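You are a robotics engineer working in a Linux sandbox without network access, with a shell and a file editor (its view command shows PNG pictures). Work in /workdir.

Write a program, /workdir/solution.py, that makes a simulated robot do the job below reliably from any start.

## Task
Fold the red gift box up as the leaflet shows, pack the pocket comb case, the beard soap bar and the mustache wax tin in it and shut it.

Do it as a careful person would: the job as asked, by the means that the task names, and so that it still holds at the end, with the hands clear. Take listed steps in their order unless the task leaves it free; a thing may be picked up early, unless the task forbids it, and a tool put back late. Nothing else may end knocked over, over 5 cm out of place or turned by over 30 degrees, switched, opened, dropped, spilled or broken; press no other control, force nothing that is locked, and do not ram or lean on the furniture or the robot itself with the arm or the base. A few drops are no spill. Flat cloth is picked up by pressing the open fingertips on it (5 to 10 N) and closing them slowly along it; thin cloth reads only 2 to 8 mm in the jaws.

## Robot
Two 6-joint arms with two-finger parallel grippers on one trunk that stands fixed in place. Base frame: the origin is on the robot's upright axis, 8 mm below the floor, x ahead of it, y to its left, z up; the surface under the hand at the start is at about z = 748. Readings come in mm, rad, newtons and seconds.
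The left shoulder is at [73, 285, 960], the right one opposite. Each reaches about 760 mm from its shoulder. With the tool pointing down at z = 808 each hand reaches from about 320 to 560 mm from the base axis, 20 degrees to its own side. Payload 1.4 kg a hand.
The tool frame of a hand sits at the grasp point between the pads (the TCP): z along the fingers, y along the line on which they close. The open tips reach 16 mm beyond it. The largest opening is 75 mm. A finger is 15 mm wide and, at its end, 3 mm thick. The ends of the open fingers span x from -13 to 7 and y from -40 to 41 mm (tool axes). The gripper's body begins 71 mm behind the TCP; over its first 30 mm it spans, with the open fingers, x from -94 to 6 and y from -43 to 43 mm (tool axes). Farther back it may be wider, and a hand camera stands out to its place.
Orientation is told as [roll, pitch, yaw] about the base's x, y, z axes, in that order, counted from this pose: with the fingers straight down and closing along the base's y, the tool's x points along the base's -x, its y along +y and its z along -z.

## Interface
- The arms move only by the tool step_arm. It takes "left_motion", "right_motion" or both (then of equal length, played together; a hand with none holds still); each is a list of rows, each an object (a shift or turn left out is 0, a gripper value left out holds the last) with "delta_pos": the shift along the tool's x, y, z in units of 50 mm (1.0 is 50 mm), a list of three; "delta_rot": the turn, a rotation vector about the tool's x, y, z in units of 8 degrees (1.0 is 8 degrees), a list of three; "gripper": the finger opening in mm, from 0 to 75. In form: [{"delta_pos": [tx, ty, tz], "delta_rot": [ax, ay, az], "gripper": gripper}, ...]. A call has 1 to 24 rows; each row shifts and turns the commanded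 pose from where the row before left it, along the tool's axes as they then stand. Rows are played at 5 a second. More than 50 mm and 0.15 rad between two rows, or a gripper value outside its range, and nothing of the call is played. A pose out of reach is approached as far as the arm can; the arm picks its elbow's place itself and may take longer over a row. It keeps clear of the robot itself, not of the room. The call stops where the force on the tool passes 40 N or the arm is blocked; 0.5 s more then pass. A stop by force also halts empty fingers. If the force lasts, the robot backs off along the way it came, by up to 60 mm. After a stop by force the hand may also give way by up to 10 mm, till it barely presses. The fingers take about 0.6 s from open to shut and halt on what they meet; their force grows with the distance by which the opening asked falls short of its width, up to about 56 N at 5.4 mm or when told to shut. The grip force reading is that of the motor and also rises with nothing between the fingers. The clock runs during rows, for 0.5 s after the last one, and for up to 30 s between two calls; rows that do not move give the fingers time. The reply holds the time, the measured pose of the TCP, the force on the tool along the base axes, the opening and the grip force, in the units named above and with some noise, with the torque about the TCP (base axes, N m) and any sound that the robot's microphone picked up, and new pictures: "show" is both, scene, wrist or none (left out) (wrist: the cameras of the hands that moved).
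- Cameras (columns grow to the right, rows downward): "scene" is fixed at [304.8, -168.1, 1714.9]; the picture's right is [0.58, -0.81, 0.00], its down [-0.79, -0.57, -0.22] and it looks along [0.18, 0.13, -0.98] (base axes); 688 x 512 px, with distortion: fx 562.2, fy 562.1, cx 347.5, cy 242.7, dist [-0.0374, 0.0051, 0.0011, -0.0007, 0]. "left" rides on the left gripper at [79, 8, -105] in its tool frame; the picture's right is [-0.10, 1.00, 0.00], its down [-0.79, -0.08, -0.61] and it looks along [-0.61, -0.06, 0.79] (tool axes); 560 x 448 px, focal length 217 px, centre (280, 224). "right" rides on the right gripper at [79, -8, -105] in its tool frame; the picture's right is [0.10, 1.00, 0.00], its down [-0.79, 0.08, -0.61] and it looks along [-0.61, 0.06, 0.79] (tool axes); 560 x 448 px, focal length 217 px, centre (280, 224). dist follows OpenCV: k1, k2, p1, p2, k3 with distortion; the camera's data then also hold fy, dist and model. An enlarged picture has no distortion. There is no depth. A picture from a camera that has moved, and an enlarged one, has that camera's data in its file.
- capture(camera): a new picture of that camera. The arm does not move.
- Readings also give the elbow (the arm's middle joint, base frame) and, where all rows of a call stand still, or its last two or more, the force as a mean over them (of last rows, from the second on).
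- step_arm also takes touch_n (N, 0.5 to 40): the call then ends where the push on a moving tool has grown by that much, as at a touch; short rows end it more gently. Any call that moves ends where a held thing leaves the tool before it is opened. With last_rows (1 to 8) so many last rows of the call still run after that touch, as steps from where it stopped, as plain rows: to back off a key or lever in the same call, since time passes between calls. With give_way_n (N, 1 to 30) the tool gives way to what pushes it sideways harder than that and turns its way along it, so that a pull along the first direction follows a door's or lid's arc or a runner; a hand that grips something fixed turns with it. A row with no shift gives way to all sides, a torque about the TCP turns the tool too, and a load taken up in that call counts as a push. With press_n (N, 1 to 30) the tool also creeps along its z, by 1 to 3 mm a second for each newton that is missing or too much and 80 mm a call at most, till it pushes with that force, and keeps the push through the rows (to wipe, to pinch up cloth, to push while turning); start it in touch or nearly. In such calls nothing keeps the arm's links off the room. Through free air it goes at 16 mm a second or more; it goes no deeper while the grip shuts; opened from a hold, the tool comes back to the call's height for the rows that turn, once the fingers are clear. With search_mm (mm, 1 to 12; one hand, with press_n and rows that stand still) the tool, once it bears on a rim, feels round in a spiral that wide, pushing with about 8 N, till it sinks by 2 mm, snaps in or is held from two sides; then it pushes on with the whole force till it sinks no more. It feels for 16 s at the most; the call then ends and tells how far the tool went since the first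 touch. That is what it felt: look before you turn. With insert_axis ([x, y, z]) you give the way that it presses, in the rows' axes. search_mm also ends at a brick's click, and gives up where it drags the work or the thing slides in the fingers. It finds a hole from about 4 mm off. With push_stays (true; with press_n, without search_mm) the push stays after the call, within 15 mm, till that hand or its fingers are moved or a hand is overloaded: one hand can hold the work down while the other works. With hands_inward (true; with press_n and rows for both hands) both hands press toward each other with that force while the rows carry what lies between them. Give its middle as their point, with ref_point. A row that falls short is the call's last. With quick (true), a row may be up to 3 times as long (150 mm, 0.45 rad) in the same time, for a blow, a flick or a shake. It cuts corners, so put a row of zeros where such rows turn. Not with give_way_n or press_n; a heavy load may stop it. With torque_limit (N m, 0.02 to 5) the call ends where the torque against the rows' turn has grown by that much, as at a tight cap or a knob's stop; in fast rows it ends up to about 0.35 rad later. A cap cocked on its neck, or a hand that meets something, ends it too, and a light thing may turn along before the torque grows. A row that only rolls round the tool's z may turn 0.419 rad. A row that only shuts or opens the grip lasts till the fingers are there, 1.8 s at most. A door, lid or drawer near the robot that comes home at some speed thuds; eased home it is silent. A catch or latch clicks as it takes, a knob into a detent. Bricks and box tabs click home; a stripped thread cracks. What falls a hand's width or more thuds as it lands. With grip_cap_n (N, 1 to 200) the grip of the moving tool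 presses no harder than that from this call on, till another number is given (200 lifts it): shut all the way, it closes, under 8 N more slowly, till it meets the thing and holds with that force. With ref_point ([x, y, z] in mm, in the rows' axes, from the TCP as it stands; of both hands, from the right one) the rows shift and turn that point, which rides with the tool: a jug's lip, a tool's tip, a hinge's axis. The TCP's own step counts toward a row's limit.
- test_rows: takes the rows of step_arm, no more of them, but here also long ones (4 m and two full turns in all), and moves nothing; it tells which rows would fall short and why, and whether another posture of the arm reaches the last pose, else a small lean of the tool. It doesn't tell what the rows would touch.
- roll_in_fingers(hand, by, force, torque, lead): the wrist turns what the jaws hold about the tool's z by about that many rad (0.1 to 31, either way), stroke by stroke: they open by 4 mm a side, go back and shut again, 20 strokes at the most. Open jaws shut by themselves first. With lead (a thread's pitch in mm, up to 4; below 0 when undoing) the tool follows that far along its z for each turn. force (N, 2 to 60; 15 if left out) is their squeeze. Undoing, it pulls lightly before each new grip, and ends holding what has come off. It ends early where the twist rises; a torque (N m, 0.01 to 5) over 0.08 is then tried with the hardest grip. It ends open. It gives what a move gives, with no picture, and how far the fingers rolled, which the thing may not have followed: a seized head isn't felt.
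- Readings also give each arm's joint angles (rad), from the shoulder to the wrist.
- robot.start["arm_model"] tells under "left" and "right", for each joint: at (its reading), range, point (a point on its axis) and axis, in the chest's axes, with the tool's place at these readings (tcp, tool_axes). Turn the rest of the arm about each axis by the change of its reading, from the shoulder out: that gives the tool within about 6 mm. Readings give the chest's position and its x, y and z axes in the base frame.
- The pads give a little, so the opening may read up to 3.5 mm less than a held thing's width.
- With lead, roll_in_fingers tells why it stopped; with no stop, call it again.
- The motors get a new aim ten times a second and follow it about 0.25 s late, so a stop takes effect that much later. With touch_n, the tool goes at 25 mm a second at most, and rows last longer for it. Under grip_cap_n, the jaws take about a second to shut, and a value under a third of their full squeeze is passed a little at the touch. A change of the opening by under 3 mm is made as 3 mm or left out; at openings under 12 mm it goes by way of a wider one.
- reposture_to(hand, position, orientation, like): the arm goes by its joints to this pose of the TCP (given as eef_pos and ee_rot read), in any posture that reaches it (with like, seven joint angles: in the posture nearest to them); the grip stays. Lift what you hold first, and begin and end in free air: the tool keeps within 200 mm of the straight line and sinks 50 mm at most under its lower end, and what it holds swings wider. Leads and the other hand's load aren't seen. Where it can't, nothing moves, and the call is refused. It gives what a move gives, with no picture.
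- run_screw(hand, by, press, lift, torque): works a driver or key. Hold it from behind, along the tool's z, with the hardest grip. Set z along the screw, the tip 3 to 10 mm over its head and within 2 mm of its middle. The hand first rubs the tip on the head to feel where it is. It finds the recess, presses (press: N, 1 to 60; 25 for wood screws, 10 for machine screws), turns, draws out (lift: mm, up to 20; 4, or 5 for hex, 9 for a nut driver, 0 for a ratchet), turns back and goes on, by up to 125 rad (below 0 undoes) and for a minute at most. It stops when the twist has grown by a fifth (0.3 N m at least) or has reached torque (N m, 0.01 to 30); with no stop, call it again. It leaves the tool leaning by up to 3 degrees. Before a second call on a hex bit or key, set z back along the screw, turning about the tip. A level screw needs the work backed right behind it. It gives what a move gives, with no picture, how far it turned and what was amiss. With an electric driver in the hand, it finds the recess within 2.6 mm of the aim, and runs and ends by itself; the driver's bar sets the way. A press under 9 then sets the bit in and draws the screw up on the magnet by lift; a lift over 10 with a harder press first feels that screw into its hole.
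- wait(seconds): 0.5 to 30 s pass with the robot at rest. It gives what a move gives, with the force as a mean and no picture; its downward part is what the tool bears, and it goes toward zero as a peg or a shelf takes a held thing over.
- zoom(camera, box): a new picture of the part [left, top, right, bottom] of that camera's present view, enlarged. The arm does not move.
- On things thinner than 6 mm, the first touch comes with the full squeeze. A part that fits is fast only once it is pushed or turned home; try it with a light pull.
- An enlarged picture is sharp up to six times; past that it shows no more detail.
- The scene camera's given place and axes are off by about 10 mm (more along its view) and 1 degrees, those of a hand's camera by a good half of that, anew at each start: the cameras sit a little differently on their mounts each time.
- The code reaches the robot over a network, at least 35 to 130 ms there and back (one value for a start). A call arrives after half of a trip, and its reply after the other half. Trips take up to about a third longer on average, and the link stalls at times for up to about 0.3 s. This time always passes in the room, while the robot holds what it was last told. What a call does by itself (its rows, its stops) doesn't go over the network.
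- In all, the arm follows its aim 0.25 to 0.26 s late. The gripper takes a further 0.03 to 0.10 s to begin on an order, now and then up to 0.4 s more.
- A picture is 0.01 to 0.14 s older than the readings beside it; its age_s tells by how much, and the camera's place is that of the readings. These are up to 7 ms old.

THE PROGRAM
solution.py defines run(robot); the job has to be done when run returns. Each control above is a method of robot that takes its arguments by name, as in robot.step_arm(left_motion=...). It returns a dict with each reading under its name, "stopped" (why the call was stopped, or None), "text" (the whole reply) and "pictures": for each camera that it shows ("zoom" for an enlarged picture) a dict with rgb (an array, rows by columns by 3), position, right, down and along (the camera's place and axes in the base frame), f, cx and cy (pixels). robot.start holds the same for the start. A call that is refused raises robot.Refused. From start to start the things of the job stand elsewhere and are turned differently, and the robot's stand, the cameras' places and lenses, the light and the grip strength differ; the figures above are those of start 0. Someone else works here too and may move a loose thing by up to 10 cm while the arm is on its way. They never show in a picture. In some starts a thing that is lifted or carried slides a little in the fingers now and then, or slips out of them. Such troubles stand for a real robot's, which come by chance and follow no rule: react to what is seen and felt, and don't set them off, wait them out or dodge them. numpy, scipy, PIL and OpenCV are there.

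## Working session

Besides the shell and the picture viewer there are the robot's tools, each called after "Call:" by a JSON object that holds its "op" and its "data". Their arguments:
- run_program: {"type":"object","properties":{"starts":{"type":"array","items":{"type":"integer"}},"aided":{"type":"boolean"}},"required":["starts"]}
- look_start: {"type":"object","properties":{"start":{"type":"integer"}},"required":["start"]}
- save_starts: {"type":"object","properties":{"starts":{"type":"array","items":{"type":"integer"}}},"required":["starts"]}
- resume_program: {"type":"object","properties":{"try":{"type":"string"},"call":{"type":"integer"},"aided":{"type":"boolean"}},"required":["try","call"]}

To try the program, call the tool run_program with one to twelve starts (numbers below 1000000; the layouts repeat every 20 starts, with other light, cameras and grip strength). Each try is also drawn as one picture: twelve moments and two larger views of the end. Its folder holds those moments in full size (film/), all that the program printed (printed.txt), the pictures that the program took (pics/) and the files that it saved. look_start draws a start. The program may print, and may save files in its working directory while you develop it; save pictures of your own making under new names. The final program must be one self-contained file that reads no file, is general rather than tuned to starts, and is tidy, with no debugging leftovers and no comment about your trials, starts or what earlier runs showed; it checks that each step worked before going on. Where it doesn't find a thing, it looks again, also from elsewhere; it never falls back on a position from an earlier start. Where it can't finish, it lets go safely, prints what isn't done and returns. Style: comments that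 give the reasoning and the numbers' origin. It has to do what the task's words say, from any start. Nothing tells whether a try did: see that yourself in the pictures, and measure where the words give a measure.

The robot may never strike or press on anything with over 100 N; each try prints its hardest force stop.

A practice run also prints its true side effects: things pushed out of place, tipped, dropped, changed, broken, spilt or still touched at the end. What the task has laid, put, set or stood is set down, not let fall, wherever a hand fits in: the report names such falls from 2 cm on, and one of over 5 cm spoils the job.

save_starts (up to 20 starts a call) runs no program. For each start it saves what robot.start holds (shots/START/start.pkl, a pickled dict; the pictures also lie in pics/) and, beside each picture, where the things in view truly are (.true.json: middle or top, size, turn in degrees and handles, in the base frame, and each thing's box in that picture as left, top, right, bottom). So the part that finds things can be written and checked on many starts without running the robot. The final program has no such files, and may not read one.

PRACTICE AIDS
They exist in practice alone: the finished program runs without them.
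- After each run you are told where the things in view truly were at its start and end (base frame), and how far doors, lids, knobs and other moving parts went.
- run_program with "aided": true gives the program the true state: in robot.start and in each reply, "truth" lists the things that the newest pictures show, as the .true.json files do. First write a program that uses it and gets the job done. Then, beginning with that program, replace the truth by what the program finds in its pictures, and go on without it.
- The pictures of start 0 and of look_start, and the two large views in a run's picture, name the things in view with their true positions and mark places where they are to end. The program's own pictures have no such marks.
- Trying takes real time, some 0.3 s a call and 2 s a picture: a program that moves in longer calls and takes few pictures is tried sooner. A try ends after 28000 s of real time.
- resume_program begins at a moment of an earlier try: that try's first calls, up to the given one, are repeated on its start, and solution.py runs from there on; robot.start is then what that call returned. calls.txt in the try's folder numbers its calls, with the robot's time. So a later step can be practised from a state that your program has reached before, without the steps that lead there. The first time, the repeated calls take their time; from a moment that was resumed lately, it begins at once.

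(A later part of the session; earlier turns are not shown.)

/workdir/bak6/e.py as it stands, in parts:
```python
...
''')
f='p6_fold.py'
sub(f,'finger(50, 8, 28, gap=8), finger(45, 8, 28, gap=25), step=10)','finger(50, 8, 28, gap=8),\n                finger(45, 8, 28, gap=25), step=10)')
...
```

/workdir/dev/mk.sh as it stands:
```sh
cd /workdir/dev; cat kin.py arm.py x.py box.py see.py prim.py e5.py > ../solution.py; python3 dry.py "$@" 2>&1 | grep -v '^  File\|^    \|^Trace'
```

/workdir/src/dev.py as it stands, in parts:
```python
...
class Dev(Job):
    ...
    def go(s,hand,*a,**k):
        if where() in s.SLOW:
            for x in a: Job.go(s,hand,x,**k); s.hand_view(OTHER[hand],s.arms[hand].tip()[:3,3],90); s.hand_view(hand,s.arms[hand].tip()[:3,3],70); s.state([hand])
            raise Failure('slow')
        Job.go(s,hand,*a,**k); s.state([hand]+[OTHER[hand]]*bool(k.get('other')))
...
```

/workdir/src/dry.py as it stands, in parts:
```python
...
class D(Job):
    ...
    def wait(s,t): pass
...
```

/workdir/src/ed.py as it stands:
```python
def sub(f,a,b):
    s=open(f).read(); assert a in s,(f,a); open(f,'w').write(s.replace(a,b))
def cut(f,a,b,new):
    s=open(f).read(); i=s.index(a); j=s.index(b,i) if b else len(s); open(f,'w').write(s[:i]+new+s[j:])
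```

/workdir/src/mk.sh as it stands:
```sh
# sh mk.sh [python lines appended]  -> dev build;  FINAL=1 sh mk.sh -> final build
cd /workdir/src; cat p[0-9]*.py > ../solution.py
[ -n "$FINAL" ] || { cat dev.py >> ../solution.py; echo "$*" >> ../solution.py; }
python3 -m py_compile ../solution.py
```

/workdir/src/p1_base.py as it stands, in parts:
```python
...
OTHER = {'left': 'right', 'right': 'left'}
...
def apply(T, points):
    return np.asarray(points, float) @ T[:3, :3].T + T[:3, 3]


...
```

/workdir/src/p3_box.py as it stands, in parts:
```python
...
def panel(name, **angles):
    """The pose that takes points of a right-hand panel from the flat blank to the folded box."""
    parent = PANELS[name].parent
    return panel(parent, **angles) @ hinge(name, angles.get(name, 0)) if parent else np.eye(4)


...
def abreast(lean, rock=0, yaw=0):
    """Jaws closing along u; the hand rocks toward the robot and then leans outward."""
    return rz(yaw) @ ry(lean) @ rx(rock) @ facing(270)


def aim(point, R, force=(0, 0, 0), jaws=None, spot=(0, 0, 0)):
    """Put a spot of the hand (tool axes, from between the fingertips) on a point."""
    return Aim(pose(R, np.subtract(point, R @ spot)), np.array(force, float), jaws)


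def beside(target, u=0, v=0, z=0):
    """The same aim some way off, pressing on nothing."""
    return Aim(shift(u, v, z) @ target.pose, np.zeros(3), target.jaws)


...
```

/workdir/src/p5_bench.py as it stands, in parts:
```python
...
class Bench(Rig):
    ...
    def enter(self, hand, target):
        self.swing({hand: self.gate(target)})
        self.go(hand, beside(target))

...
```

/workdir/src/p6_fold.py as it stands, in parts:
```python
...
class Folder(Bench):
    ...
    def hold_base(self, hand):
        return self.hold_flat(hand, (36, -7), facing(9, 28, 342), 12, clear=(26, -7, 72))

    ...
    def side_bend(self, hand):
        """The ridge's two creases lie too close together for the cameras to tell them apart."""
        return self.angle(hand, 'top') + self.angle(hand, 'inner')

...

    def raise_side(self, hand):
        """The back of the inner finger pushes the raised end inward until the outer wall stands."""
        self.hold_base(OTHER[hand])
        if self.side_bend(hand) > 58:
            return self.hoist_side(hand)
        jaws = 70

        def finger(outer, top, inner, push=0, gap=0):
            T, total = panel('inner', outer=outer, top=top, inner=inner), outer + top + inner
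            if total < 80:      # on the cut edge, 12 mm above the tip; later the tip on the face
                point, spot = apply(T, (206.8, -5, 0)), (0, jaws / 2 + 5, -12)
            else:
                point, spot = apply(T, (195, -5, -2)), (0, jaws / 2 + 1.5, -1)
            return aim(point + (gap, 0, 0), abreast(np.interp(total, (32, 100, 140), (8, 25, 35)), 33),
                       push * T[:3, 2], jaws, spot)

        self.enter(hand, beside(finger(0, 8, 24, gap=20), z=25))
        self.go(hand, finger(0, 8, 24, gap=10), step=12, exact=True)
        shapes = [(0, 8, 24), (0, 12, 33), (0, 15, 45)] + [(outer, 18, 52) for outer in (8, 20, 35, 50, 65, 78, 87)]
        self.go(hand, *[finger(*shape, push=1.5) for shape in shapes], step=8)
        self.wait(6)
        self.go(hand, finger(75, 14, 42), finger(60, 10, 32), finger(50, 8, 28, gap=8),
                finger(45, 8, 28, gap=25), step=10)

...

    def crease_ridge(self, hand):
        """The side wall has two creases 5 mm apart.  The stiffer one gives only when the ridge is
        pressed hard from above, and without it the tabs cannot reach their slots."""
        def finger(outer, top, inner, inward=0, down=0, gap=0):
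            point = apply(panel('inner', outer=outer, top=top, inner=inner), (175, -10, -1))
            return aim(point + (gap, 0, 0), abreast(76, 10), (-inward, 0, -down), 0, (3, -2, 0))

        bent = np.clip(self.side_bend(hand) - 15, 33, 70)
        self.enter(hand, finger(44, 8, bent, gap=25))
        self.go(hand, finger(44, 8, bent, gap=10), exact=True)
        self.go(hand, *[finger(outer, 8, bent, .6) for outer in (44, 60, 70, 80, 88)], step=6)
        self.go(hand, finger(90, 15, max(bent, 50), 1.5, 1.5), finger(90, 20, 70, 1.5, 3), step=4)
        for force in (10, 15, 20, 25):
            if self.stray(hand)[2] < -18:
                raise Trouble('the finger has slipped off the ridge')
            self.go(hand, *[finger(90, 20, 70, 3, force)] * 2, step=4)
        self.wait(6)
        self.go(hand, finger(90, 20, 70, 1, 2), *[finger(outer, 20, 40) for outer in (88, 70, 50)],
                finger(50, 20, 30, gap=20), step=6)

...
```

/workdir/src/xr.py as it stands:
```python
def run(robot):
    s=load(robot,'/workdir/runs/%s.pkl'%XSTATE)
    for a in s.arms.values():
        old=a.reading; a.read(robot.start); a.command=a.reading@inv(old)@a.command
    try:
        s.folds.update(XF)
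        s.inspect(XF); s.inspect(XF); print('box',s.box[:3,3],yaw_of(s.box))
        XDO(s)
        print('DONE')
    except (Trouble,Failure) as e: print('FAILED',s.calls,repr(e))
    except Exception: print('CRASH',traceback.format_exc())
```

```bash
cd /workdir/src; python3 - <<'E'
from ed import *
cut('p6_fold.py','    def raise_side(self, hand):','    def crease_ridge(self, hand):','''    def raise_side(self, hand):
        """Shut fingers go under the raised end like a wedge and swing it up until the outer wall stands.
        They bear half way along it and keep to an arc about the wall's foot, or the end alone would fold over."""
        self.hold_base(OTHER[hand])
        bent = max(38, self.side_bend(hand))        # the wedge's slope

        def finger(outer, push=0):
            T = panel('inner', outer=outer, top=8, inner=bent - 8)
            R = abreast(np.interp(outer, (0, 60), (62, 76)), 10)
            return aim(apply(T, (182, -10, 0)), R, push * T[:3, 2], 0, (3, 2, 0))

        under = aim((196, -10, 9), abreast(62, 10), jaws=0)
        self.enter(hand, beside(under, 35, 0, 25))
        self.go(hand, beside(under, 22), step=12, exact=True)
        self.go(hand, under, *[finger(outer, 1.5) for outer in np.linspace(0, 88, 9)], step=6)
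        self.wait(6)
        self.go(hand, *map(finger, (75, 60, 45)), beside(finger(45), 30), step=10)

''')
E
python3 dry.py "[(13,385),(13,399),(17,383),(17,399),(14,391)]"
sh mk.sh "$(cat xr.py)
XSTATE='147_start154/fold_left_side'; XF={'right outer':0,'right top':8,'right inner':24}
def XDO(s): s.fold_right_side()"
```

```text
13 raise_side l x385 ahead56[-311   66   18] wide346 body78 low(11, 'raise_side:14') 
13 raise_side l x399 ahead56[-311   66   18] wide346 body92 low(11, 'raise_side:14') 
17 raise_side r x383 ahead56[311  66  18] wide346 body76 low(11, 'raise_side:14') 
17 raise_side r x399 ahead56[311  66  18] wide346 body92 low(11, 'raise_side:14') 
14 crease_ridge l x391 ahead42[-171   69   50] wide0 body87  
```

```bash
cd /workdir/src; grep -n "def in_the_way" -A42 p7_pack.py; python3 dry.py | cut -c1-110
```

```text
172:    def in_the_way(self, name, place):
173-        """Whether a thing lies on the blank, or where the blank and the hands will sweep the table."""
174-        outline = apply(place, thing_outline(name))
175-        return np.abs(outline[:, 1]).min() < 305 or any(
176-            within(OUTLINE, point) > -25 for T in self.course(level(335, 0, self.box[2, 3], -90))
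177-            for point in apply(inv(T), outline))
178-
179-    def put_aside(self, name):
180-        """Set a thing down on bare table at its hand's side, carrying it no higher than it must go."""
181-        hand, side = THINGS[name].hand, 1 if THINGS[name].hand == 'left' else -1
182-        others = np.vstack([apply(self.places[n], thing_outline(n)) for n in THINGS if n != name])
183-        place, grip = self.pick(name)
184-        options = [level(x, side * y, self.box[2, 3], yaw_of(place) + turn) for x in range(300, 530, 20)
185-                   for y in range(340, 500, 20) for turn in range(-90, 91, 30)]
186-        options.sort(key=lambda T: norm(T[:2, 3] - (420, side * 340)) + np.dot(apart(T, place), (.5, 10)))
187-        for goal in options:
188-            outline = apply(goal, thing_outline(name))
189-            if (norm(outline[:, None] - others, axis=2).min() > 40 and side * (goal - place)[1, 3] > 8
190-                    and not self.in_the_way(name, shift(0, -12 * side, 0) @ goal)
191-                    and min(within(self.table, point) for point in outline) > 10
192-                    and self.comfort(hand, goal @ grip) > 8):
193-                break
194-        else:
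195-            raise Trouble(f'there is no room for the {name}')
196-        target = self.own(hand, goal @ grip)
197-        self.go(hand, beside(self.here(hand), z=36), beside(target, z=36), step=15)
198-        self.go(hand, beside(target, z=10), step=10, exact=True)
199-        self.let_go(name, target, 15)
200-        self.go(hand, beside(target, z=70))
201-
202-    def pack(self, name):
203-        """Set a thing down in the box, tilted toward the robot so that the hand clears the open lid."""
204-        thing = THINGS[name]
205-        self.hold_corner(OTHER[thing.hand])     # the box slides more easily than the things in it
206-        hand, (_, grip) = thing.hand, self.pick(name)
207-        grip = pose(rz(-yaw_of(grip))) @ grip       # the thing is the same either way round
208-        target = Aim(thing.berth @ grip, np.zeros(3), None)
209-        self.go(hand, beside(self.here(hand), z=60), step=15)
210-        self.swing({hand: beside(target, 190, -40, 78)})
211-        # The way in slants, so that the wrist cannot come down on the lid's edge.
212-        way_in = [beside(target, 0, -30, 78), beside(target, 0, -8, 70), beside(target, z=45)]
213-        self.go(hand, *way_in[:2], exact=True)
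214-        self.go(hand, way_in[2], beside(target, z=24), step=10, exact=True)
0 pop_ear back r x330 ahead107[ 74 160  97] wide181 body103  
1 raise_wall back r x330 ahead184[277 235  94] wide181 body55  
2 flatten_ear back r x385 ahead66[128  73  13] wide204 body122  
3 pop_ear front r x385 ahead30[-33  28  -1] wide181 body23  
4 raise_wall front r x385 ahead117[188 168  94] wide194 body28  
5 flatten_ear front r x385 ahead38[-183   37   -1] wide204 body100  
6 stand_back r x385 ahead205[328 232  49] wide320 body113 joint(1, 'stand_back:19', (4)) 
7 stand_front r x385 ahead38[-183   37   -1] wide204 body31  
8 fold_back_ear r x385 ahead150[252 169  36] wide225 body70  
9 fold_front_ear r x385 ahead38[-183   37   -1] wide278 body51  
10 fold_back_ear l x385 ahead139[-259  159   36] wide225 body70  
11 fold_front_ear l x385 ahead38[183  37  -1] wide278 body51  
12 pop_side l x385 ahead18[-143   71   97] wide223 body45 card(4, 'hold_flat:5<hold_base:1<pop_side:1', '12:tu
13 raise_side l x385 ahead56[-311   66   18] wide346 body78 low(11, 'raise_side:14') 
14 crease_ridge l x385 ahead42[-171   69   50] wide0 body81  
15 roll_side l x385 ahead11[-220   48   66] wide124 body44  
16 pop_side r x385 ahead18[143  71  97] wide223 body45  
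17 raise_side r x385 ahead56[311  66  18] wide346 body78 low(11, 'raise_side:14') 
18 crease_ridge r x385 ahead42[171  69  50] wide0 body81  
19 roll_side r x385 ahead11[220  48  66] wide124 body44  
20 pack c x385 ahead42[442  92  92] wide416 body30 gap(5, 'pack:17', 4, 2) card(5, 'hold_wall:5<hold_corner:2<
21 pack s x385 ahead47[439  97  92] wide419 body30 card(5, 'hold_wall:5<hold_corner:2<pack:3', '0:left inner',
22 pack w x385 ahead36[-409   42   11] wide438 body30 card(5, 'hold_wall:5<hold_corner:2<pack:3', '4:right inn
23 fold_wing l x385 ahead27[-272   97  128] wide0 body122  
24 fold_wing r x385 ahead27[272  97 128] wide0 body122  
25 fold_tuck r x385 ahead0[-218   51   92] wide0 body38 card(5, 'hold_wall:5<fold_tuck:3', '0:left inner', 'l'
26 lower_lid r x385 ahead15[ 61 123 198] wide0 body30 joint(4, 'swing:1<enter:1<lower_lid:4', (4)) card(5, 'ho
27 tuck_in r x385 ahead115[ 50 207 168] wide13 body80  
28 press_lid r x385 ahead-62[  1 -28  60] wide0 body122  
```

```bash
cd /workdir/src; python3 - <<'E'
from ed import *
sub('p6_fold.py','max(38, self.side_bend(hand))','max(42, self.side_bend(hand))')
sub('p6_fold.py','R = abreast(np.interp(outer, (0, 60), (62, 76)), 10)','R = abreast(np.interp(outer, (0, 40), (57, 76)), 10)')
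sub('p6_fold.py','aim((196, -10, 9), abreast(62, 10), jaws=0)','aim((196, -10, 10), abreast(51, 10), jaws=0)        # any flatter, the wrist would sweep the table')
E
python3 dry.py "[(13,385),(17,399)]"
sh mk.sh "$(cat xr.py)
XSTATE='147_start154/fold_left_side'; XF={'right outer':0,'right top':8,'right inner':24}
def XDO(s): s.fold_right_side()"
```

```text
13 raise_side l x385 ahead46[-283   69   41] wide311 body78  
17 raise_side r x399 ahead46[283  69  41] wide311 body92  
```

Call:
{"op": "resume_program", "data": {"try": "146_start154", "call": 755, "aided": true}}

```text
start 154: the program ran to its end; ended at 1596 s after 162 calls; force stops 2, the hardest at 40 N; side effects: none; picture: runs/153_start154/film.png
truly, at the start (base frame, mm): red gift box middle [298.0, -159.0, 742.0], turned -97.0 degrees; pocket comb case middle [478.0, -444.0, 749.0], turned 73.0 degrees; red gift box inside top [302.0, -159.0, 743.0], turned -97.0 degrees; beard soap bar middle [292.0, -422.0, 750.0], turned 68.0 degrees; mustache wax tin middle [326.0, 195.0, 750.0], turned -111.0 degrees; red gift box left wall top middle [315.0, -11.0, 742.0], turned to 0.0 degrees (shut 90.0, open 0.0); red gift box left outer wall middle [311.0, -42.0, 742.0], turned to -0.0 degrees (shut 90.0, open 0.0); red gift box left front ear middle [228.0, -40.0, 742.0], turned to -0.0 degrees (shut 90.0, open 0.0); red gift box left inner wall middle [318.0, 19.0, 742.0], turned to 0.0 degrees (shut 90.0, open 0.0); red gift box left back ear middle [393.0, -59.0, 742.0], turned to 0.0 degrees (shut 90.0, open 0.0); red gift box front wall middle [214.0, -149.0, 742.0], turned to 0.0 degrees (shut 90.0, open 0.0); red gift box right outer wall middle [285.0, -276.0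, 742.0], turned to -0.0 degrees (shut 90.0, open 0.0); red gift box right wall top middle [281.0, -307.0, 742.0], turned to 0.0 degrees (shut 90.0, open 0.0); red gift box right inner wall middle [278.0, -338.0, 742.0], turned to 0.0 degrees (shut 90.0, open 0.0); red gift box right front ear middle [203.0, -259.0, 742.0], turned to -0.0 degrees (shut 90.0, open 0.0); red gift box right back ear middle [368.0, -278.0, 742.0], turned to 0.0 degrees (shut 90.0, open 0.0)
truly, at the end (base frame, mm): red gift box middle [395.0, 2.0, 742.0], turned -91.0 degrees; pocket comb case middle [478.0, -444.0, 749.0], turned 73.0 degrees; red gift box inside top [399.0, 2.0, 743.0], turned -91.0 degrees; beard soap bar middle [348.0, -442.0, 750.0], turned 158.0 degrees; mustache wax tin middle [421.0, 358.0, 750.0], turned -80.0 degrees; red gift box left lid wing middle [455.0, 102.0, 857.0], turned to -0.1 degrees (shut 90.0, open 0.0); red gift box right lid wing middle [451.0, -101.0, 857.0], turned to -0.5 degrees (shut 90.0, open 0.0); red gift box left wall top middle [397.0, 88.0, 800.0], turned to 95.7 degrees (shut 90.0, open 0.0); red gift box right wall top middle [394.0, -85.0, 800.0], turned to 94.5 degrees (shut 90.0, open 0.0); red gift box left front ear middle [365.0, 88.0, 770.0], turned to 89.5 degrees (shut 90.0, open 0.0); red gift box left outer wall middle [397.0, 90.0, 771.0], turned to 89.6 degrees (shut 90.0, open 0.0); red gift box right front ear middle [362.0, -84.0, 770.0], turned to 89.5 degrees (shut 90.0, open 0.0); red gift box left inner wall middle [397.0, 85.0, 771.0], turned to 84.4 degrees (shut 90.0, open 0.0); red gift box right outer wall middle [393.0, -87.0, 771.0], turned to 89.6 degrees (shut 90.0, open 0.0); red gift box right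 inner wall middle [394.0, -82.0, 771.0], turned to 84.8 degrees (shut 90.0, open 0.0); red gift box left back ear middle [428.0, 87.0, 770.0], turned to 89.5 degrees (shut 90.0, open 0.0)
truly, parts that move: red gift box left wall top turns from 90 (shut) to 0 (open) degrees: 0 at the start, -0.2 to 102.1 on the way, 95.7 at the end; red gift box left outer wall turns from 90 (shut) to 0 (open) degrees: -0 at the start, -0.3 to 90.5 on the way, 89.6 at the end; red gift box left front ear turns from 90 (shut) to 0 (open) degrees: -0 at the start, -31 to 156.7 on the way, 89.5 at the end; red gift box left inner wall turns from 90 (shut) to 0 (open) degrees: 0 at the start, 0 to 99.3 on the way, 84.4 at the end; red gift box left back ear turns from 90 (shut) to 0 (open) degrees: 0 at the start, -32.8 to 162.7 on the way, 89.5 at the end; red gift box front wall turns from 90 (shut) to 0 (open) degrees: 0 at the start, 0 to 153.1 on the way, 89 at the end; red gift box right outer wall turns from 90 (shut) to 0 (open) degrees: -0 at the start, -0.2 to 90.5 on the way, 89.6 at the end; red gift box right wall top turns from 90 (shut) to 0 (open) degrees: 0 at the start, -0.6 to 95.6 on the way, 94.5 at the end
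```

```bash
cd /workdir/runs/153_start154; cat o.txt | cut -c1-170; grep -nE "raise_side|crease_ridge|pop" trace.txt | head -60 | cut -c1-150
```

```text
686 latch_side l sh0.72 Ri=17(36) Ro=-1 Rt=22(1)
689 latch_side l Ri=17(36) Ro=-1 Rt=22(1)
box [394.    3.3 743.2] -89.71754264429376
712 raise_side r Ri=29(46) Ro=32 Rt=19(1)
737 raise_side r Ri=28(46) Ro=44 Rt=18(2)
801 latch_side r sh0.69 Ri=85(97) Ro=92 Rt=98(82)
  !! 838 bear_down:1 heard: click, click
845 latch_side r sh0.69 Ri=87 Ro=92 Rt=97
DONE
8:697 raise_side:12 R[234.4  -9.1  36.6] g0 F[1 0 1]  Ri=36 Rt=1.2
9:702 raise_side:13 R[216.5 -12.5   9.8] g0 F[ 0  1 -1]  Ro=0.5
10:704 raise_side:14 R[74.1 -8.1 82.8] g0 F[1 0 1]  Ri=80 Ro=61 Rt=11
11:705 raise_side:15 
12:706 raise_side:16 R[164.7  -8.   73.4] g0 F[-1 -1  1]  Ri=46 Ro=32 Rt=1.4
15:712 raise_side r Ri=29(46) Ro=32 Rt=19(1)
20:723 raise_side:12 R[233.3  -8.7  34.8] g0 F[0 0 0] 
21:727 raise_side:13 R[217.  -10.5   9.2] g0 F[ 1  1 -1] 
22:729 raise_side:14 R[70.8 -8.2 79.6] g0 F[1 0 0]  Ri=68 Ro=80 Rt=6
23:730 raise_side:15 
24:731 raise_side:16 R[161.8  -6.   74.5] g0 F[0 1 1]  Ri=46 Ro=44 Rt=1.5
27:737 raise_side r Ri=28(46) Ro=44 Rt=18(2)
32:748 crease_ridge:8 R[163.3  -8.   69.8] g0 F[ 1  1 -1] 
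33:753 crease_ridge:9 R[146.2  -5.5  70.4] g0 F[ 1  0 -1] 
34:754 crease_ridge:10 R[78.6 -6.  85.2] g0 F[2 0 2]  Ri=52 Ro=80 Rt=2.8
35:755 crease_ridge:11 R[61.1 -8.4 63.6] g0 F[0 0 4]  Ri=86 Ro=89 Rt=10
36:756 crease_ridge:15 R[59.6 -7.9 62.7] g0 F[ 1  0 11] 
37:757 crease_ridge:15 R[59.7 -7.6 62.2] g0 F[ 2 -2 16]  Ri=81 Ro=90 Rt=12
38:758 crease_ridge:15 R[59.8 -7.6 61.2] g0 F[ 0 -1 21] 
39:759 crease_ridge:15 R[59.7 -9.2 55.5] g0 F[ 0  1 23]  Rfe=91 Ri=44 Ro=88 Rt=86
40:760 crease_ridge:16  Rbe=91
41:762 crease_ridge:17 R[142.8  -8.   71. ] g0 F[-1  0 -1]  Ri=48 Ro=51 Rt=50
```

```bash
cd /workdir/src; python3 - <<'E'
from ed import *
cut('p6_fold.py','    def raise_side(self, hand):','    def crease_ridge(self, hand):','''    def raise_side(self, hand):
        """Shut fingers go under the raised end like a wedge and swing it up until the outer wall stands.
        They bear close to its crease and keep to an arc about the wall's foot, or the end alone would fold over."""
        self.hold_base(OTHER[hand])
        bent = max(50, self.side_bend(hand))        # the wedge bends the end to its own slope

        def finger(outer, push=0):
            T = panel('inner', outer=outer, top=8, inner=bent - 8)
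            R = abreast(np.interp(outer, (0, 45), (51, 76)), 10)        # any flatter, the wrist would sweep the table
            return aim(apply(T, (168, -10, 0)), R, push * T[:3, 2], 0, (3, 2, 0))

        low = aim((218, -10, 10), abreast(51, 10), jaws=0)
        self.enter(hand, beside(low, 13, 0, 25))
        self.go(hand, low, step=12, exact=True)
        self.go(hand, *[finger(outer, 1.5) for outer in np.linspace(0, 86, 9)], step=6)
        self.wait(6)
        self.go(hand, *map(finger, (75, 60, 45)), beside(finger(45), 45), step=10)

''')
E
python3 dry.py "[(13,385),(17,399)]"
sh mk.sh "$(cat xr.py)
XSTATE='147_start154/fold_left_side'; XF={'right outer':0,'right top':8,'right inner':24}
def XDO(s): s.fold_right_side()"
```

```text
13 raise_side l x385 ahead47[-366   88   76] wide311 body78  
17 raise_side r x399 ahead46[361  90  80] wide311 body91  
```

Call:
{"op": "resume_program", "data": {"try": "146_start154", "call": 755, "aided": true}}

```text
start 154: the program ran to its end; ended at 1450 s after 89 calls; force stops 0; side effects: none; picture: runs/154_start154/film.png
truly, at the start (base frame, mm): red gift box middle [298.0, -159.0, 742.0], turned -97.0 degrees; pocket comb case middle [478.0, -444.0, 749.0], turned 73.0 degrees; red gift box inside top [302.0, -159.0, 743.0], turned -97.0 degrees; beard soap bar middle [292.0, -422.0, 750.0], turned 68.0 degrees; mustache wax tin middle [326.0, 195.0, 750.0], turned -111.0 degrees; red gift box left wall top middle [315.0, -11.0, 742.0], turned to 0.0 degrees (shut 90.0, open 0.0); red gift box left outer wall middle [311.0, -42.0, 742.0], turned to -0.0 degrees (shut 90.0, open 0.0); red gift box left front ear middle [228.0, -40.0, 742.0], turned to -0.0 degrees (shut 90.0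, open 0.0); red gift box left inner wall middle [318.0, 19.0, 742.0], turned to 0.0 degrees (shut 90.0, open 0.0); red gift box left back ear middle [393.0, -59.0, 742.0], turned to 0.0 degrees (shut 90.0, open 0.0); red gift box front wall middle [214.0, -149.0, 742.0], turned to 0.0 degrees (shut 90.0, open 0.0); red gift box right outer wall middle [285.0, -276.0, 742.0], turned to -0.0 degrees (shut 90.0, open 0.0); red gift box right wall top middle [281.0, -307.0, 742.0], turned to 0.0 degrees (shut 90.0, open 0.0); red gift box right inner wall middle [278.0, -338.0, 742.0], turned to 0.0 degrees (shut 90.0, open 0.0); red gift box right front ear middle [203.0, -259.0, 742.0], turned to -0.0 degrees (shut 90.0, open 0.0); red gift box right back ear middle [368.0, -278.0, 742.0], turned to 0.0 degrees (shut 90.0, open 0.0)
truly, at the end (base frame, mm): red gift box middle [395.0, 1.0, 742.0], turned -91.0 degrees; pocket comb case middle [478.0, -444.0, 749.0], turned 73.0 degrees; red gift box inside top [399.0, 1.0, 743.0], turned -91.0 degrees; beard soap bar middle [348.0, -442.0, 750.0], turned 158.0 degrees; mustache wax tin middle [421.0, 358.0, 750.0], turned -80.0 degrees; red gift box left lid wing middle [453.0, 102.0, 857.0], turned to -0.1 degrees (shut 90.0, open 0.0); red gift box right lid wing middle [452.0, -101.0, 857.0], turned to -0.5 degrees (shut 90.0, open 0.0); red gift box left wall top middle [396.0, 87.0, 800.0], turned to 89.8 degrees (shut 90.0, open 0.0); red gift box right wall top middle [394.0, -85.0, 800.0], turned to 87.1 degrees (shut 90.0, open 0.0); red gift box right front ear middle [363.0, -85.0, 770.0], turned to 89.5 degrees (shut 90.0, open 0.0); red gift box left outer wall middle [396.0, 89.0, 771.0], turned to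 89.6 degrees (shut 90.0, open 0.0); red gift box left inner wall middle [396.0, 85.0, 772.0], turned to 90.4 degrees (shut 90.0, open 0.0); red gift box right outer wall middle [394.0, -88.0, 771.0], turned to 89.5 degrees (shut 90.0, open 0.0); red gift box right inner wall middle [394.0, -83.0, 772.0], turned to 92.4 degrees (shut 90.0, open 0.0); red gift box left back ear middle [428.0, 86.0, 770.0], turned to 89.9 degrees (shut 90.0, open 0.0); red gift box right back ear middle [426.0, -86.0, 770.0], turned to 89.5 degrees (shut 90.0, open 0.0)
truly, parts that move: red gift box left wall top turns from 90 (shut) to 0 (open) degrees: 0 at the start, 0 to 89.8 on the way, 89.8 at the end; red gift box left outer wall turns from 90 (shut) to 0 (open) degrees: -0 at the start, -0 to 90.4 on the way, 89.6 at the end; red gift box left front ear turns from 90 (shut) to 0 (open) degrees: -0 at the start, -0 to 89.5 on the way, 89.5 at the end; red gift box left inner wall turns from 90 (shut) to 0 (open) degrees: 0 at the start, 0 to 92.1 on the way, 90.4 at the end; red gift box left back ear turns from 90 (shut) to 0 (open) degrees: 0 at the start, 0 to 90.3 on the way, 89.9 at the end; red gift box front wall turns from 90 (shut) to 0 (open) degrees: 0 at the start, 0 to 89.4 on the way, 89.4 at the end; red gift box right outer wall turns from 90 (shut) to 0 (open) degrees: -0 at the start, -0 to 90.5 on the way, 89.5 at the end; red gift box right wall top turns from 90 (shut) to 0 (open) degrees: 0 at the start, 0 to 89.6 on the way, 87.1 at the end
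```

```bash
cd /workdir/runs/154_start154; cat o.txt | cut -c1-170; grep -nE "raise_side|crease_ridge|pop|leave" trace.txt | head -24 | cut -c1-150
```

```text
686 latch_side l Ri=17(36) Ro=-1 Rt=22(1)
689 latch_side l Ri=8(36) Ro=-1 Rt=31(1)
box [394.    3.4 743.2] -89.71666523238692
715 raise_side r Ri=11(36) Ro=46 Rt=26(1)
  !! 762 draw_down:6 heard: click, click
772 latch_side r sh0.69 Ri=85(92) Ro=92 Rt=98(87)
DONE
8:700 raise_side:12 R[234.2  -9.7  36.1] g0 F[-1  1  1]  Ri=36 Rt=1.2
9:705 raise_side:13 R[216.9 -11.4  11.4] g0 F[ 0  0 -1] 
10:707 raise_side:14 R[81.2 -8.8 75. ] g0 F[1 0 1]  Ri=55 Ro=84 Rt=7 Rw=-0.5
11:708 raise_side:15 
12:709 raise_side:16 R[176.4  -8.1  59.5] g0 F[-1 -2  1]  Ri=36 Ro=46 Rt=1.5
15:715 raise_side r Ri=11(36) Ro=46 Rt=26(1)
20:726 crease_ridge:8 R[165.6  -6.3  69.7] g0 F[ 2  0 -1] 
21:731 crease_ridge:9 R[145.6 -10.7  69.5] g0 F[0 0 1] 
22:732 crease_ridge:10 R[78.2 -8.4 85.8] g0 F[2 0 0]  Ri=42 Ro=84 Rt=3.0
23:733 crease_ridge:11 R[61.9 -8.7 63.9] g0 F[ 2 -1  4]  Ri=81 Ro=90 Rt=13
24:734 crease_ridge:15 R[61.6 -7.9 62.5] g0 F[ 3 -2 11]  Ri=78 Rt=16
25:735 crease_ridge:15 R[61.7 -7.8 62. ] g0 F[ 1 -1 15]  Ri=72 Rt=22
26:736 crease_ridge:15 R[61.2 -7.8 56.9] g0 F[ 0  0 20]  Ri=41 Ro=88 Rt=88
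27:737 crease_ridge:15 R[61.6 -9.2 55.3] g0 F[ 0  0 24] 
28:738 crease_ridge:16  Rfe=92
29:740 crease_ridge:17 R[142.5  -9.2  73.1] g0 F[-2  0  1]  Ro=51 Rt=52
```

```bash
cd /workdir/src; python3 - <<'E'
from ed import *
sub('p6_fold.py','R = abreast(np.interp(outer, (0, 45), (51, 76)), 10)        # any flatter, the wrist would sweep the table','R = abreast(np.interp(outer, (0, 45), (51, 76)), 10)        # as flat as the table lets the wrist be')
E
FINAL=1 sh mk.sh; cp ../solution.py ../bak8/solution_155.py
```

```text
(no output)
```

Call:
{"op": "run_program", "data": {"starts": [160,161,163,164,166,168,170,173,175,177,179,194]}}

```text
start 160: the program ran to its end; ended at 1870 s after 1098 calls; force stops 0; side effects: none; picture: runs/155_start160/film.png
truly, at the start (base frame, mm): red gift box middle [396.0, -114.0, 737.0], turned -63.0 degrees; pocket comb case middle [626.0, -272.0, 744.0], turned -112.0 degrees; red gift box inside top [400.0, -112.0, 738.0], turned -63.0 degrees; beard soap bar middle [349.0, -385.0, 745.0], turned 56.0 degrees; mustache wax tin middle [573.0, 156.0, 745.0], turned 122.0 degrees; red gift box left inner wall middle [316.0, 47.0, 737.0], turned to 0.0 degrees (shut 90.0, open 0.0); red gift box left wall top middle [330.0, 19.0, 737.0], turned to 0.0 degrees (shut 90.0, open 0.0); red gift box left outer wall middle [344.0, -9.0, 737.0], turned to -0.0 degrees (shut 90.0, open 0.0); red gift box left front ear middle [272.0, -52.0, 737.0], turned to -0.0 degrees (shut 90.0, open 0.0); red gift box left back ear middle [421.0, 22.0, 737.0], turned to 0.0 degrees (shut 90.0, open 0.0); red gift box front wall middle [320.0, -152.0, 737.0], turned to 0.0 degrees (shut 90.0, open 0.0); red gift box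 right front ear middle [371.0, -250.0, 737.0], turned to -0.0 degrees (shut 90.0, open 0.0); red gift box left lid wing middle [503.0, 53.0, 737.0], turned to 0.0 degrees (shut 90.0, open 0.0); red gift box back wall middle [472.0, -76.0, 737.0], turned to -0.0 degrees (shut 90.0, open 0.0); red gift box right outer wall middle [448.0, -219.0, 737.0], turned to -0.0 degrees (shut 90.0, open 0.0); red gift box right wall top middle [462.0, -247.0, 737.0], turned to 0.0 degrees (shut 90.0, open 0.0)
truly, at the end (base frame, mm): red gift box middle [400.0, 0.0, 737.0], turned -94.0 degrees; pocket comb case middle [378.0, -13.0, 746.0], turned -92.0 degrees; red gift box inside top [404.0, -1.0, 738.0], turned -94.0 degrees; mustache wax tin middle [423.0, 43.0, 747.0], turned -151.0 degrees; red gift box left wall top middle [405.0, 86.0, 795.0], turned to 95.6 degrees (shut 90.0, open 0.0); red gift box right wall top middle [394.0, -86.0, 795.0], turned to 95.9 degrees (shut 90.0, open 0.0); red gift box left front ear middle [373.0, 88.0, 765.0], turned to 89.6 degrees (shut 90.0, open 0.0); red gift box left outer wall middle [405.0, 88.0, 766.0], turned to 89.6 degrees (shut 90.0, open 0.0); red gift box right outer wall middle [394.0, -89.0, 766.0], turned to 89.6 degrees (shut 90.0, open 0.0); red gift box left lid wing middle [404.0, 79.0, 771.0], turned to 92.3 degrees (shut 90.0, open 0.0); red gift box left inner wall middle [405.0, 83.0, 766.0], turned to 84.0 degrees (shut 90.0, open 0.0); red gift box right lid wing middle [394.0, -80.0, 771.0], turned to 90.3 degrees (shut 90.0, open 0.0); red gift box right inner wall middle [395.0, -84.0, 766.0], turned to 83.9 degrees (shut 90.0, open 0.0); red gift box right back ear middle [425.0, -88.0, 764.0],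 turned to 89.5 degrees (shut 90.0, open 0.0); red gift box left back ear middle [436.0, 84.0, 764.0], turned to 89.9 degrees (shut 90.0, open 0.0); red gift box front wall middle [344.0, 3.0, 766.0], turned to 89.3 degrees (shut 90.0, open 0.0)
truly, parts that move: red gift box left inner wall turns from 90 (shut) to 0 (open) degrees: 0 at the start, 0 to 111.1 on the way, 84 at the end; red gift box left wall top turns from 90 (shut) to 0 (open) degrees: 0 at the start, -1.1 to 102.4 on the way, 95.6 at the end; red gift box left outer wall turns from 90 (shut) to 0 (open) degrees: -0 at the start, -0.1 to 90.5 on the way, 89.6 at the end; red gift box left front ear turns from 90 (shut) to 0 (open) degrees: -0 at the start, -27.5 to 157.8 on the way, 89.6 at the end; red gift box left back ear turns from 90 (shut) to 0 (open) degrees: 0 at the start, -29.7 to 161.6 on the way, 89.9 at the end; red gift box front wall turns from 90 (shut) to 0 (open) degrees: 0 at the start, 0 to 152.8 on the way, 89.3 at the end; red gift box right front ear turns from 90 (shut) to 0 (open) degrees: -0 at the start, -29.3 to 156 on the way, 89.5 at the end; red gift box left lid wing turns from 90 (shut) to 0 (open) degrees: 0 at the start, -0.2 to 156.2 on the way, 92.3 at the end
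The box is folded, packed and shut.

start 161: the program ran to its end; ended at 1914 s after 1101 calls; force stops 0; side effects: none; picture: runs/155_start161/film.png
truly, at the start (base frame, mm): red gift box middle [290.0, -95.0, 750.0], turned -98.0 degrees; pocket comb case middle [489.0, -337.0, 757.0], turned -169.0 degrees; red gift box inside top [294.0, -96.0, 751.0], turned -98.0 degrees; beard soap bar middle [489.0, -420.0, 758.0], turned 154.0 degrees; mustache wax tin middle [392.0, 210.0, 758.0], turned 49.0 degrees; red gift box left outer wall middle [307.0, 21.0, 750.0], turned to -0.0 degrees (shut 90.0, open 0.0); red gift box left wall top middle [311.0, 52.0, 750.0], turned to 0.0 degrees (shut 90.0, open 0.0); red gift box left front ear middle [223.0, 26.0, 750.0], turned to -0.0 degrees (shut 90.0, open 0.0); red gift box left inner wall middle [315.0, 83.0, 750.0], turned to 0.0 degrees (shut 90.0, open 0.0); red gift box left back ear middle [388.0, 2.0, 750.0], turned to 0.0 degrees (shut 90.0, open 0.0); red gift box front wall middle [206.0, -84.0, 750.0], turned to 0.0 degrees (shut 90.0, open 0.0); red gift box back wall middle [374.0, -107.0, 750.0], turned to -0.0 degrees (shut 90.0, open 0.0); red gift box left lid wing middle [473.0, -18.0, 750.0], turned to 0.0 degrees (shut 90.0, open 0.0); red gift box lid middle [457.0, -119.0, 750.0], turned to -0.0 degrees (shut 90.0, open 0.0); red gift box right front ear middle [192.0, -193.0, 750.0], turned to -0.0 degrees (shut 90.0, open 0.0); red gift box right outer wall middle [274.0, -212.0, 750.0], turned to -0.0 degrees (shut 90.0, open 0.0)
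truly, at the end (base frame, mm): red gift box middle [390.0, 1.0, 750.0], turned -91.0 degrees; pocket comb case middle [373.0, -13.0, 759.0], turned -96.0 degrees; red gift box inside top [394.0, 1.0, 751.0], turned -91.0 degrees; mustache wax tin middle [419.0, 45.0, 760.0], turned 140.0 degrees; red gift box left wall top middle [391.0, 88.0, 807.0], turned to 96.2 degrees (shut 90.0, open 0.0); red gift box right wall top middle [388.0, -85.0, 807.0], turned to 95.5 degrees (shut 90.0, open 0.0); red gift box left outer wall middle [391.0, 90.0, 779.0], turned to 89.6 degrees (shut 90.0, open 0.0); red gift box right outer wall middle [388.0, -87.0, 779.0], turned to 89.6 degrees (shut 90.0, open 0.0); red gift box left inner wall middle [391.0, 85.0, 779.0], turned to 84.0 degrees (shut 90.0, open 0.0); red gift box left lid wing middle [390.0, 80.0, 784.0], turned to 92.9 degrees (shut 90.0, open 0.0); red gift box right lid wing middle [387.0, -78.0, 784.0], turned to 90.8 degrees (shut 90.0, open 0.0); red gift box right back ear middle [419.0, -85.0, 777.0], turned to 89.5 degrees (shut 90.0, open 0.0); red gift box left back ear middle [422.0, 87.0, 777.0], turned to 89.6 degrees (shut 90.0, open 0.0); red gift box lid middle [390.0, 1.0, 806.0], turned to 91.3 degrees (shut 90.0, open 0.0); red gift box front wall middle [333.0, 2.0, 778.0], turned to 89.4 degrees (shut 90.0, open 0.0); red gift box tuck flap middle [335.0, 2.0, 777.0], turned to 88.3 degrees (shut 90.0, open 0.0)
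truly, parts that move: red gift box left outer wall turns from 90 (shut) to 0 (open) degrees: -0 at the start, -0 to 90.5 on the way, 89.6 at the end; red gift box left wall top turns from 90 (shut) to 0 (open) degrees: 0 at the start, -0.4 to 102.9 on the way, 96.2 at the end; red gift box left front ear turns from 90 (shut) to 0 (open) degrees: -0 at the start, -12.8 to 157.9 on the way, 89.6 at the end; red gift box left inner wall turns from 90 (shut) to 0 (open) degrees: 0 at the start, -0.3 to 106.9 on the way, 84 at the end; red gift box left back ear turns from 90 (shut) to 0 (open) degrees: 0 at the start, -27.6 to 159.8 on the way, 89.6 at the end; red gift box front wall turns from 90 (shut) to 0 (open) degrees: 0 at the start, 0 to 147 on the way, 89.4 at the end; red gift box back wall turns from 90 (shut) to 0 (open) degrees: -0 at the start, -0 to 152.5 on the way, 90.9 at the end; red gift box left lid wing turns from 90 (shut) to 0 (open) degrees: 0 at the start, -0.2 to 157.1 on the way, 92.9 at the end
The box is folded, packed and shut.

start 163: the program ran to its end; ended at 2158 s after 1264 calls; force stops 1, the hardest at 40 N; side effects: none; picture: runs/155_start163/film.png
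truly, at the start (base frame, mm): red gift box middle [444.0, 45.0, 739.0], turned 85.0 degrees; pocket comb case middle [342.0, -272.0, 746.0], turned 20.0 degrees; red gift box inside top [440.0, 46.0, 740.0], turned 85.0 degrees; beard soap bar middle [234.0, -167.0, 747.0], turned -73.0 degrees; mustache wax tin middle [283.0, 230.0, 747.0], turned 34.0 degrees; red gift box right back ear middle [371.0, 163.0, 739.0], turned to 0.0 degrees (shut 90.0, open 0.0); red gift box right lid wing middle [283.0, 162.0, 739.0], turned to 0.0 degrees (shut 90.0, open 0.0); red gift box right outer wall middle [455.0, 162.0, 739.0], turned to -0.0 degrees (shut 90.0, open 0.0); red gift box right wall top middle [458.0, 193.0, 739.0], turned to 0.0 degrees (shut 90.0, open 0.0); red gift box back wall middle [359.0, 53.0, 739.0], turned to -0.0 degrees (shut 90.0, open 0.0); red gift box right inner wall middle [460.0, 224.0, 739.0], turned to 0.0 degrees (shut 90.0, open 0.0); red gift box lid middle [276.0, 61.0, 739.0], turned to -0.0 degrees (shut 90.0, open 0.0); red gift box left back ear middle [351.0, -57.0, 739.0], turned to 0.0 degrees (shut 90.0, open 0.0); red gift box left lid wing middle [265.0, -41.0, 739.0], turned to 0.0 degrees (shut 90.0, open 0.0); red gift box right front ear middle [537.0, 148.0, 739.0], turned to -0.0 degrees (shut 90.0, open 0.0); red gift box tuck flap middle [195.0, 68.0, 739.0], turned to -0.0 degrees (shut 90.0, open 0.0)
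truly, at the end (base frame, mm): red gift box middle [381.0, -4.0, 739.0], turned -91.0 degrees; red gift box inside top [385.0, -4.0, 740.0], turned -91.0 degrees; mustache wax tin middle [401.0, 40.0, 749.0], turned 123.0 degrees; red gift box left wall top middle [382.0, 82.0, 797.0], turned to 96.6 degrees (shut 90.0, open 0.0); red gift box right wall top middle [379.0, -90.0, 797.0], turned to 95.7 degrees (shut 90.0, open 0.0); red gift box left front ear middle [351.0, 83.0, 767.0], turned to 89.5 degrees (shut 90.0, open 0.0); red gift box left outer wall middle [382.0, 84.0, 768.0], turned to 89.6 degrees (shut 90.0, open 0.0); red gift box right front ear middle [347.0, -90.0, 767.0], turned to 89.5 degrees (shut 90.0, open 0.0); red gift box left inner wall middle [382.0, 80.0, 768.0], turned to 83.4 degrees (shut 90.0, open 0.0); red gift box right outer wall middle [379.0, -93.0, 768.0], turned to 89.6 degrees (shut 90.0, open 0.0); red gift box right lid wing middle [379.0, -84.0, 773.0], turned to 91.2 degrees (shut 90.0, open 0.0); red gift box right inner wall middle [379.0, -88.0, 768.0], turned to 84.2 degrees (shut 90.0, open 0.0); red gift box left back ear middle [413.0, 81.0, 766.0], turned to 89.5 degrees (shut 90.0, open 0.0); red gift box right back ear middle [410.0, -91.0, 766.0], turned to 89.5 degrees (shut 90.0, open 0.0); red gift box lid middle [381.0, -4.0, 795.0], turned to 91.1 degrees (shut 90.0, open 0.0); red gift box front wall middle [324.0, -3.0, 768.0], turned to 89.3 degrees (shut 90.0, open 0.0)
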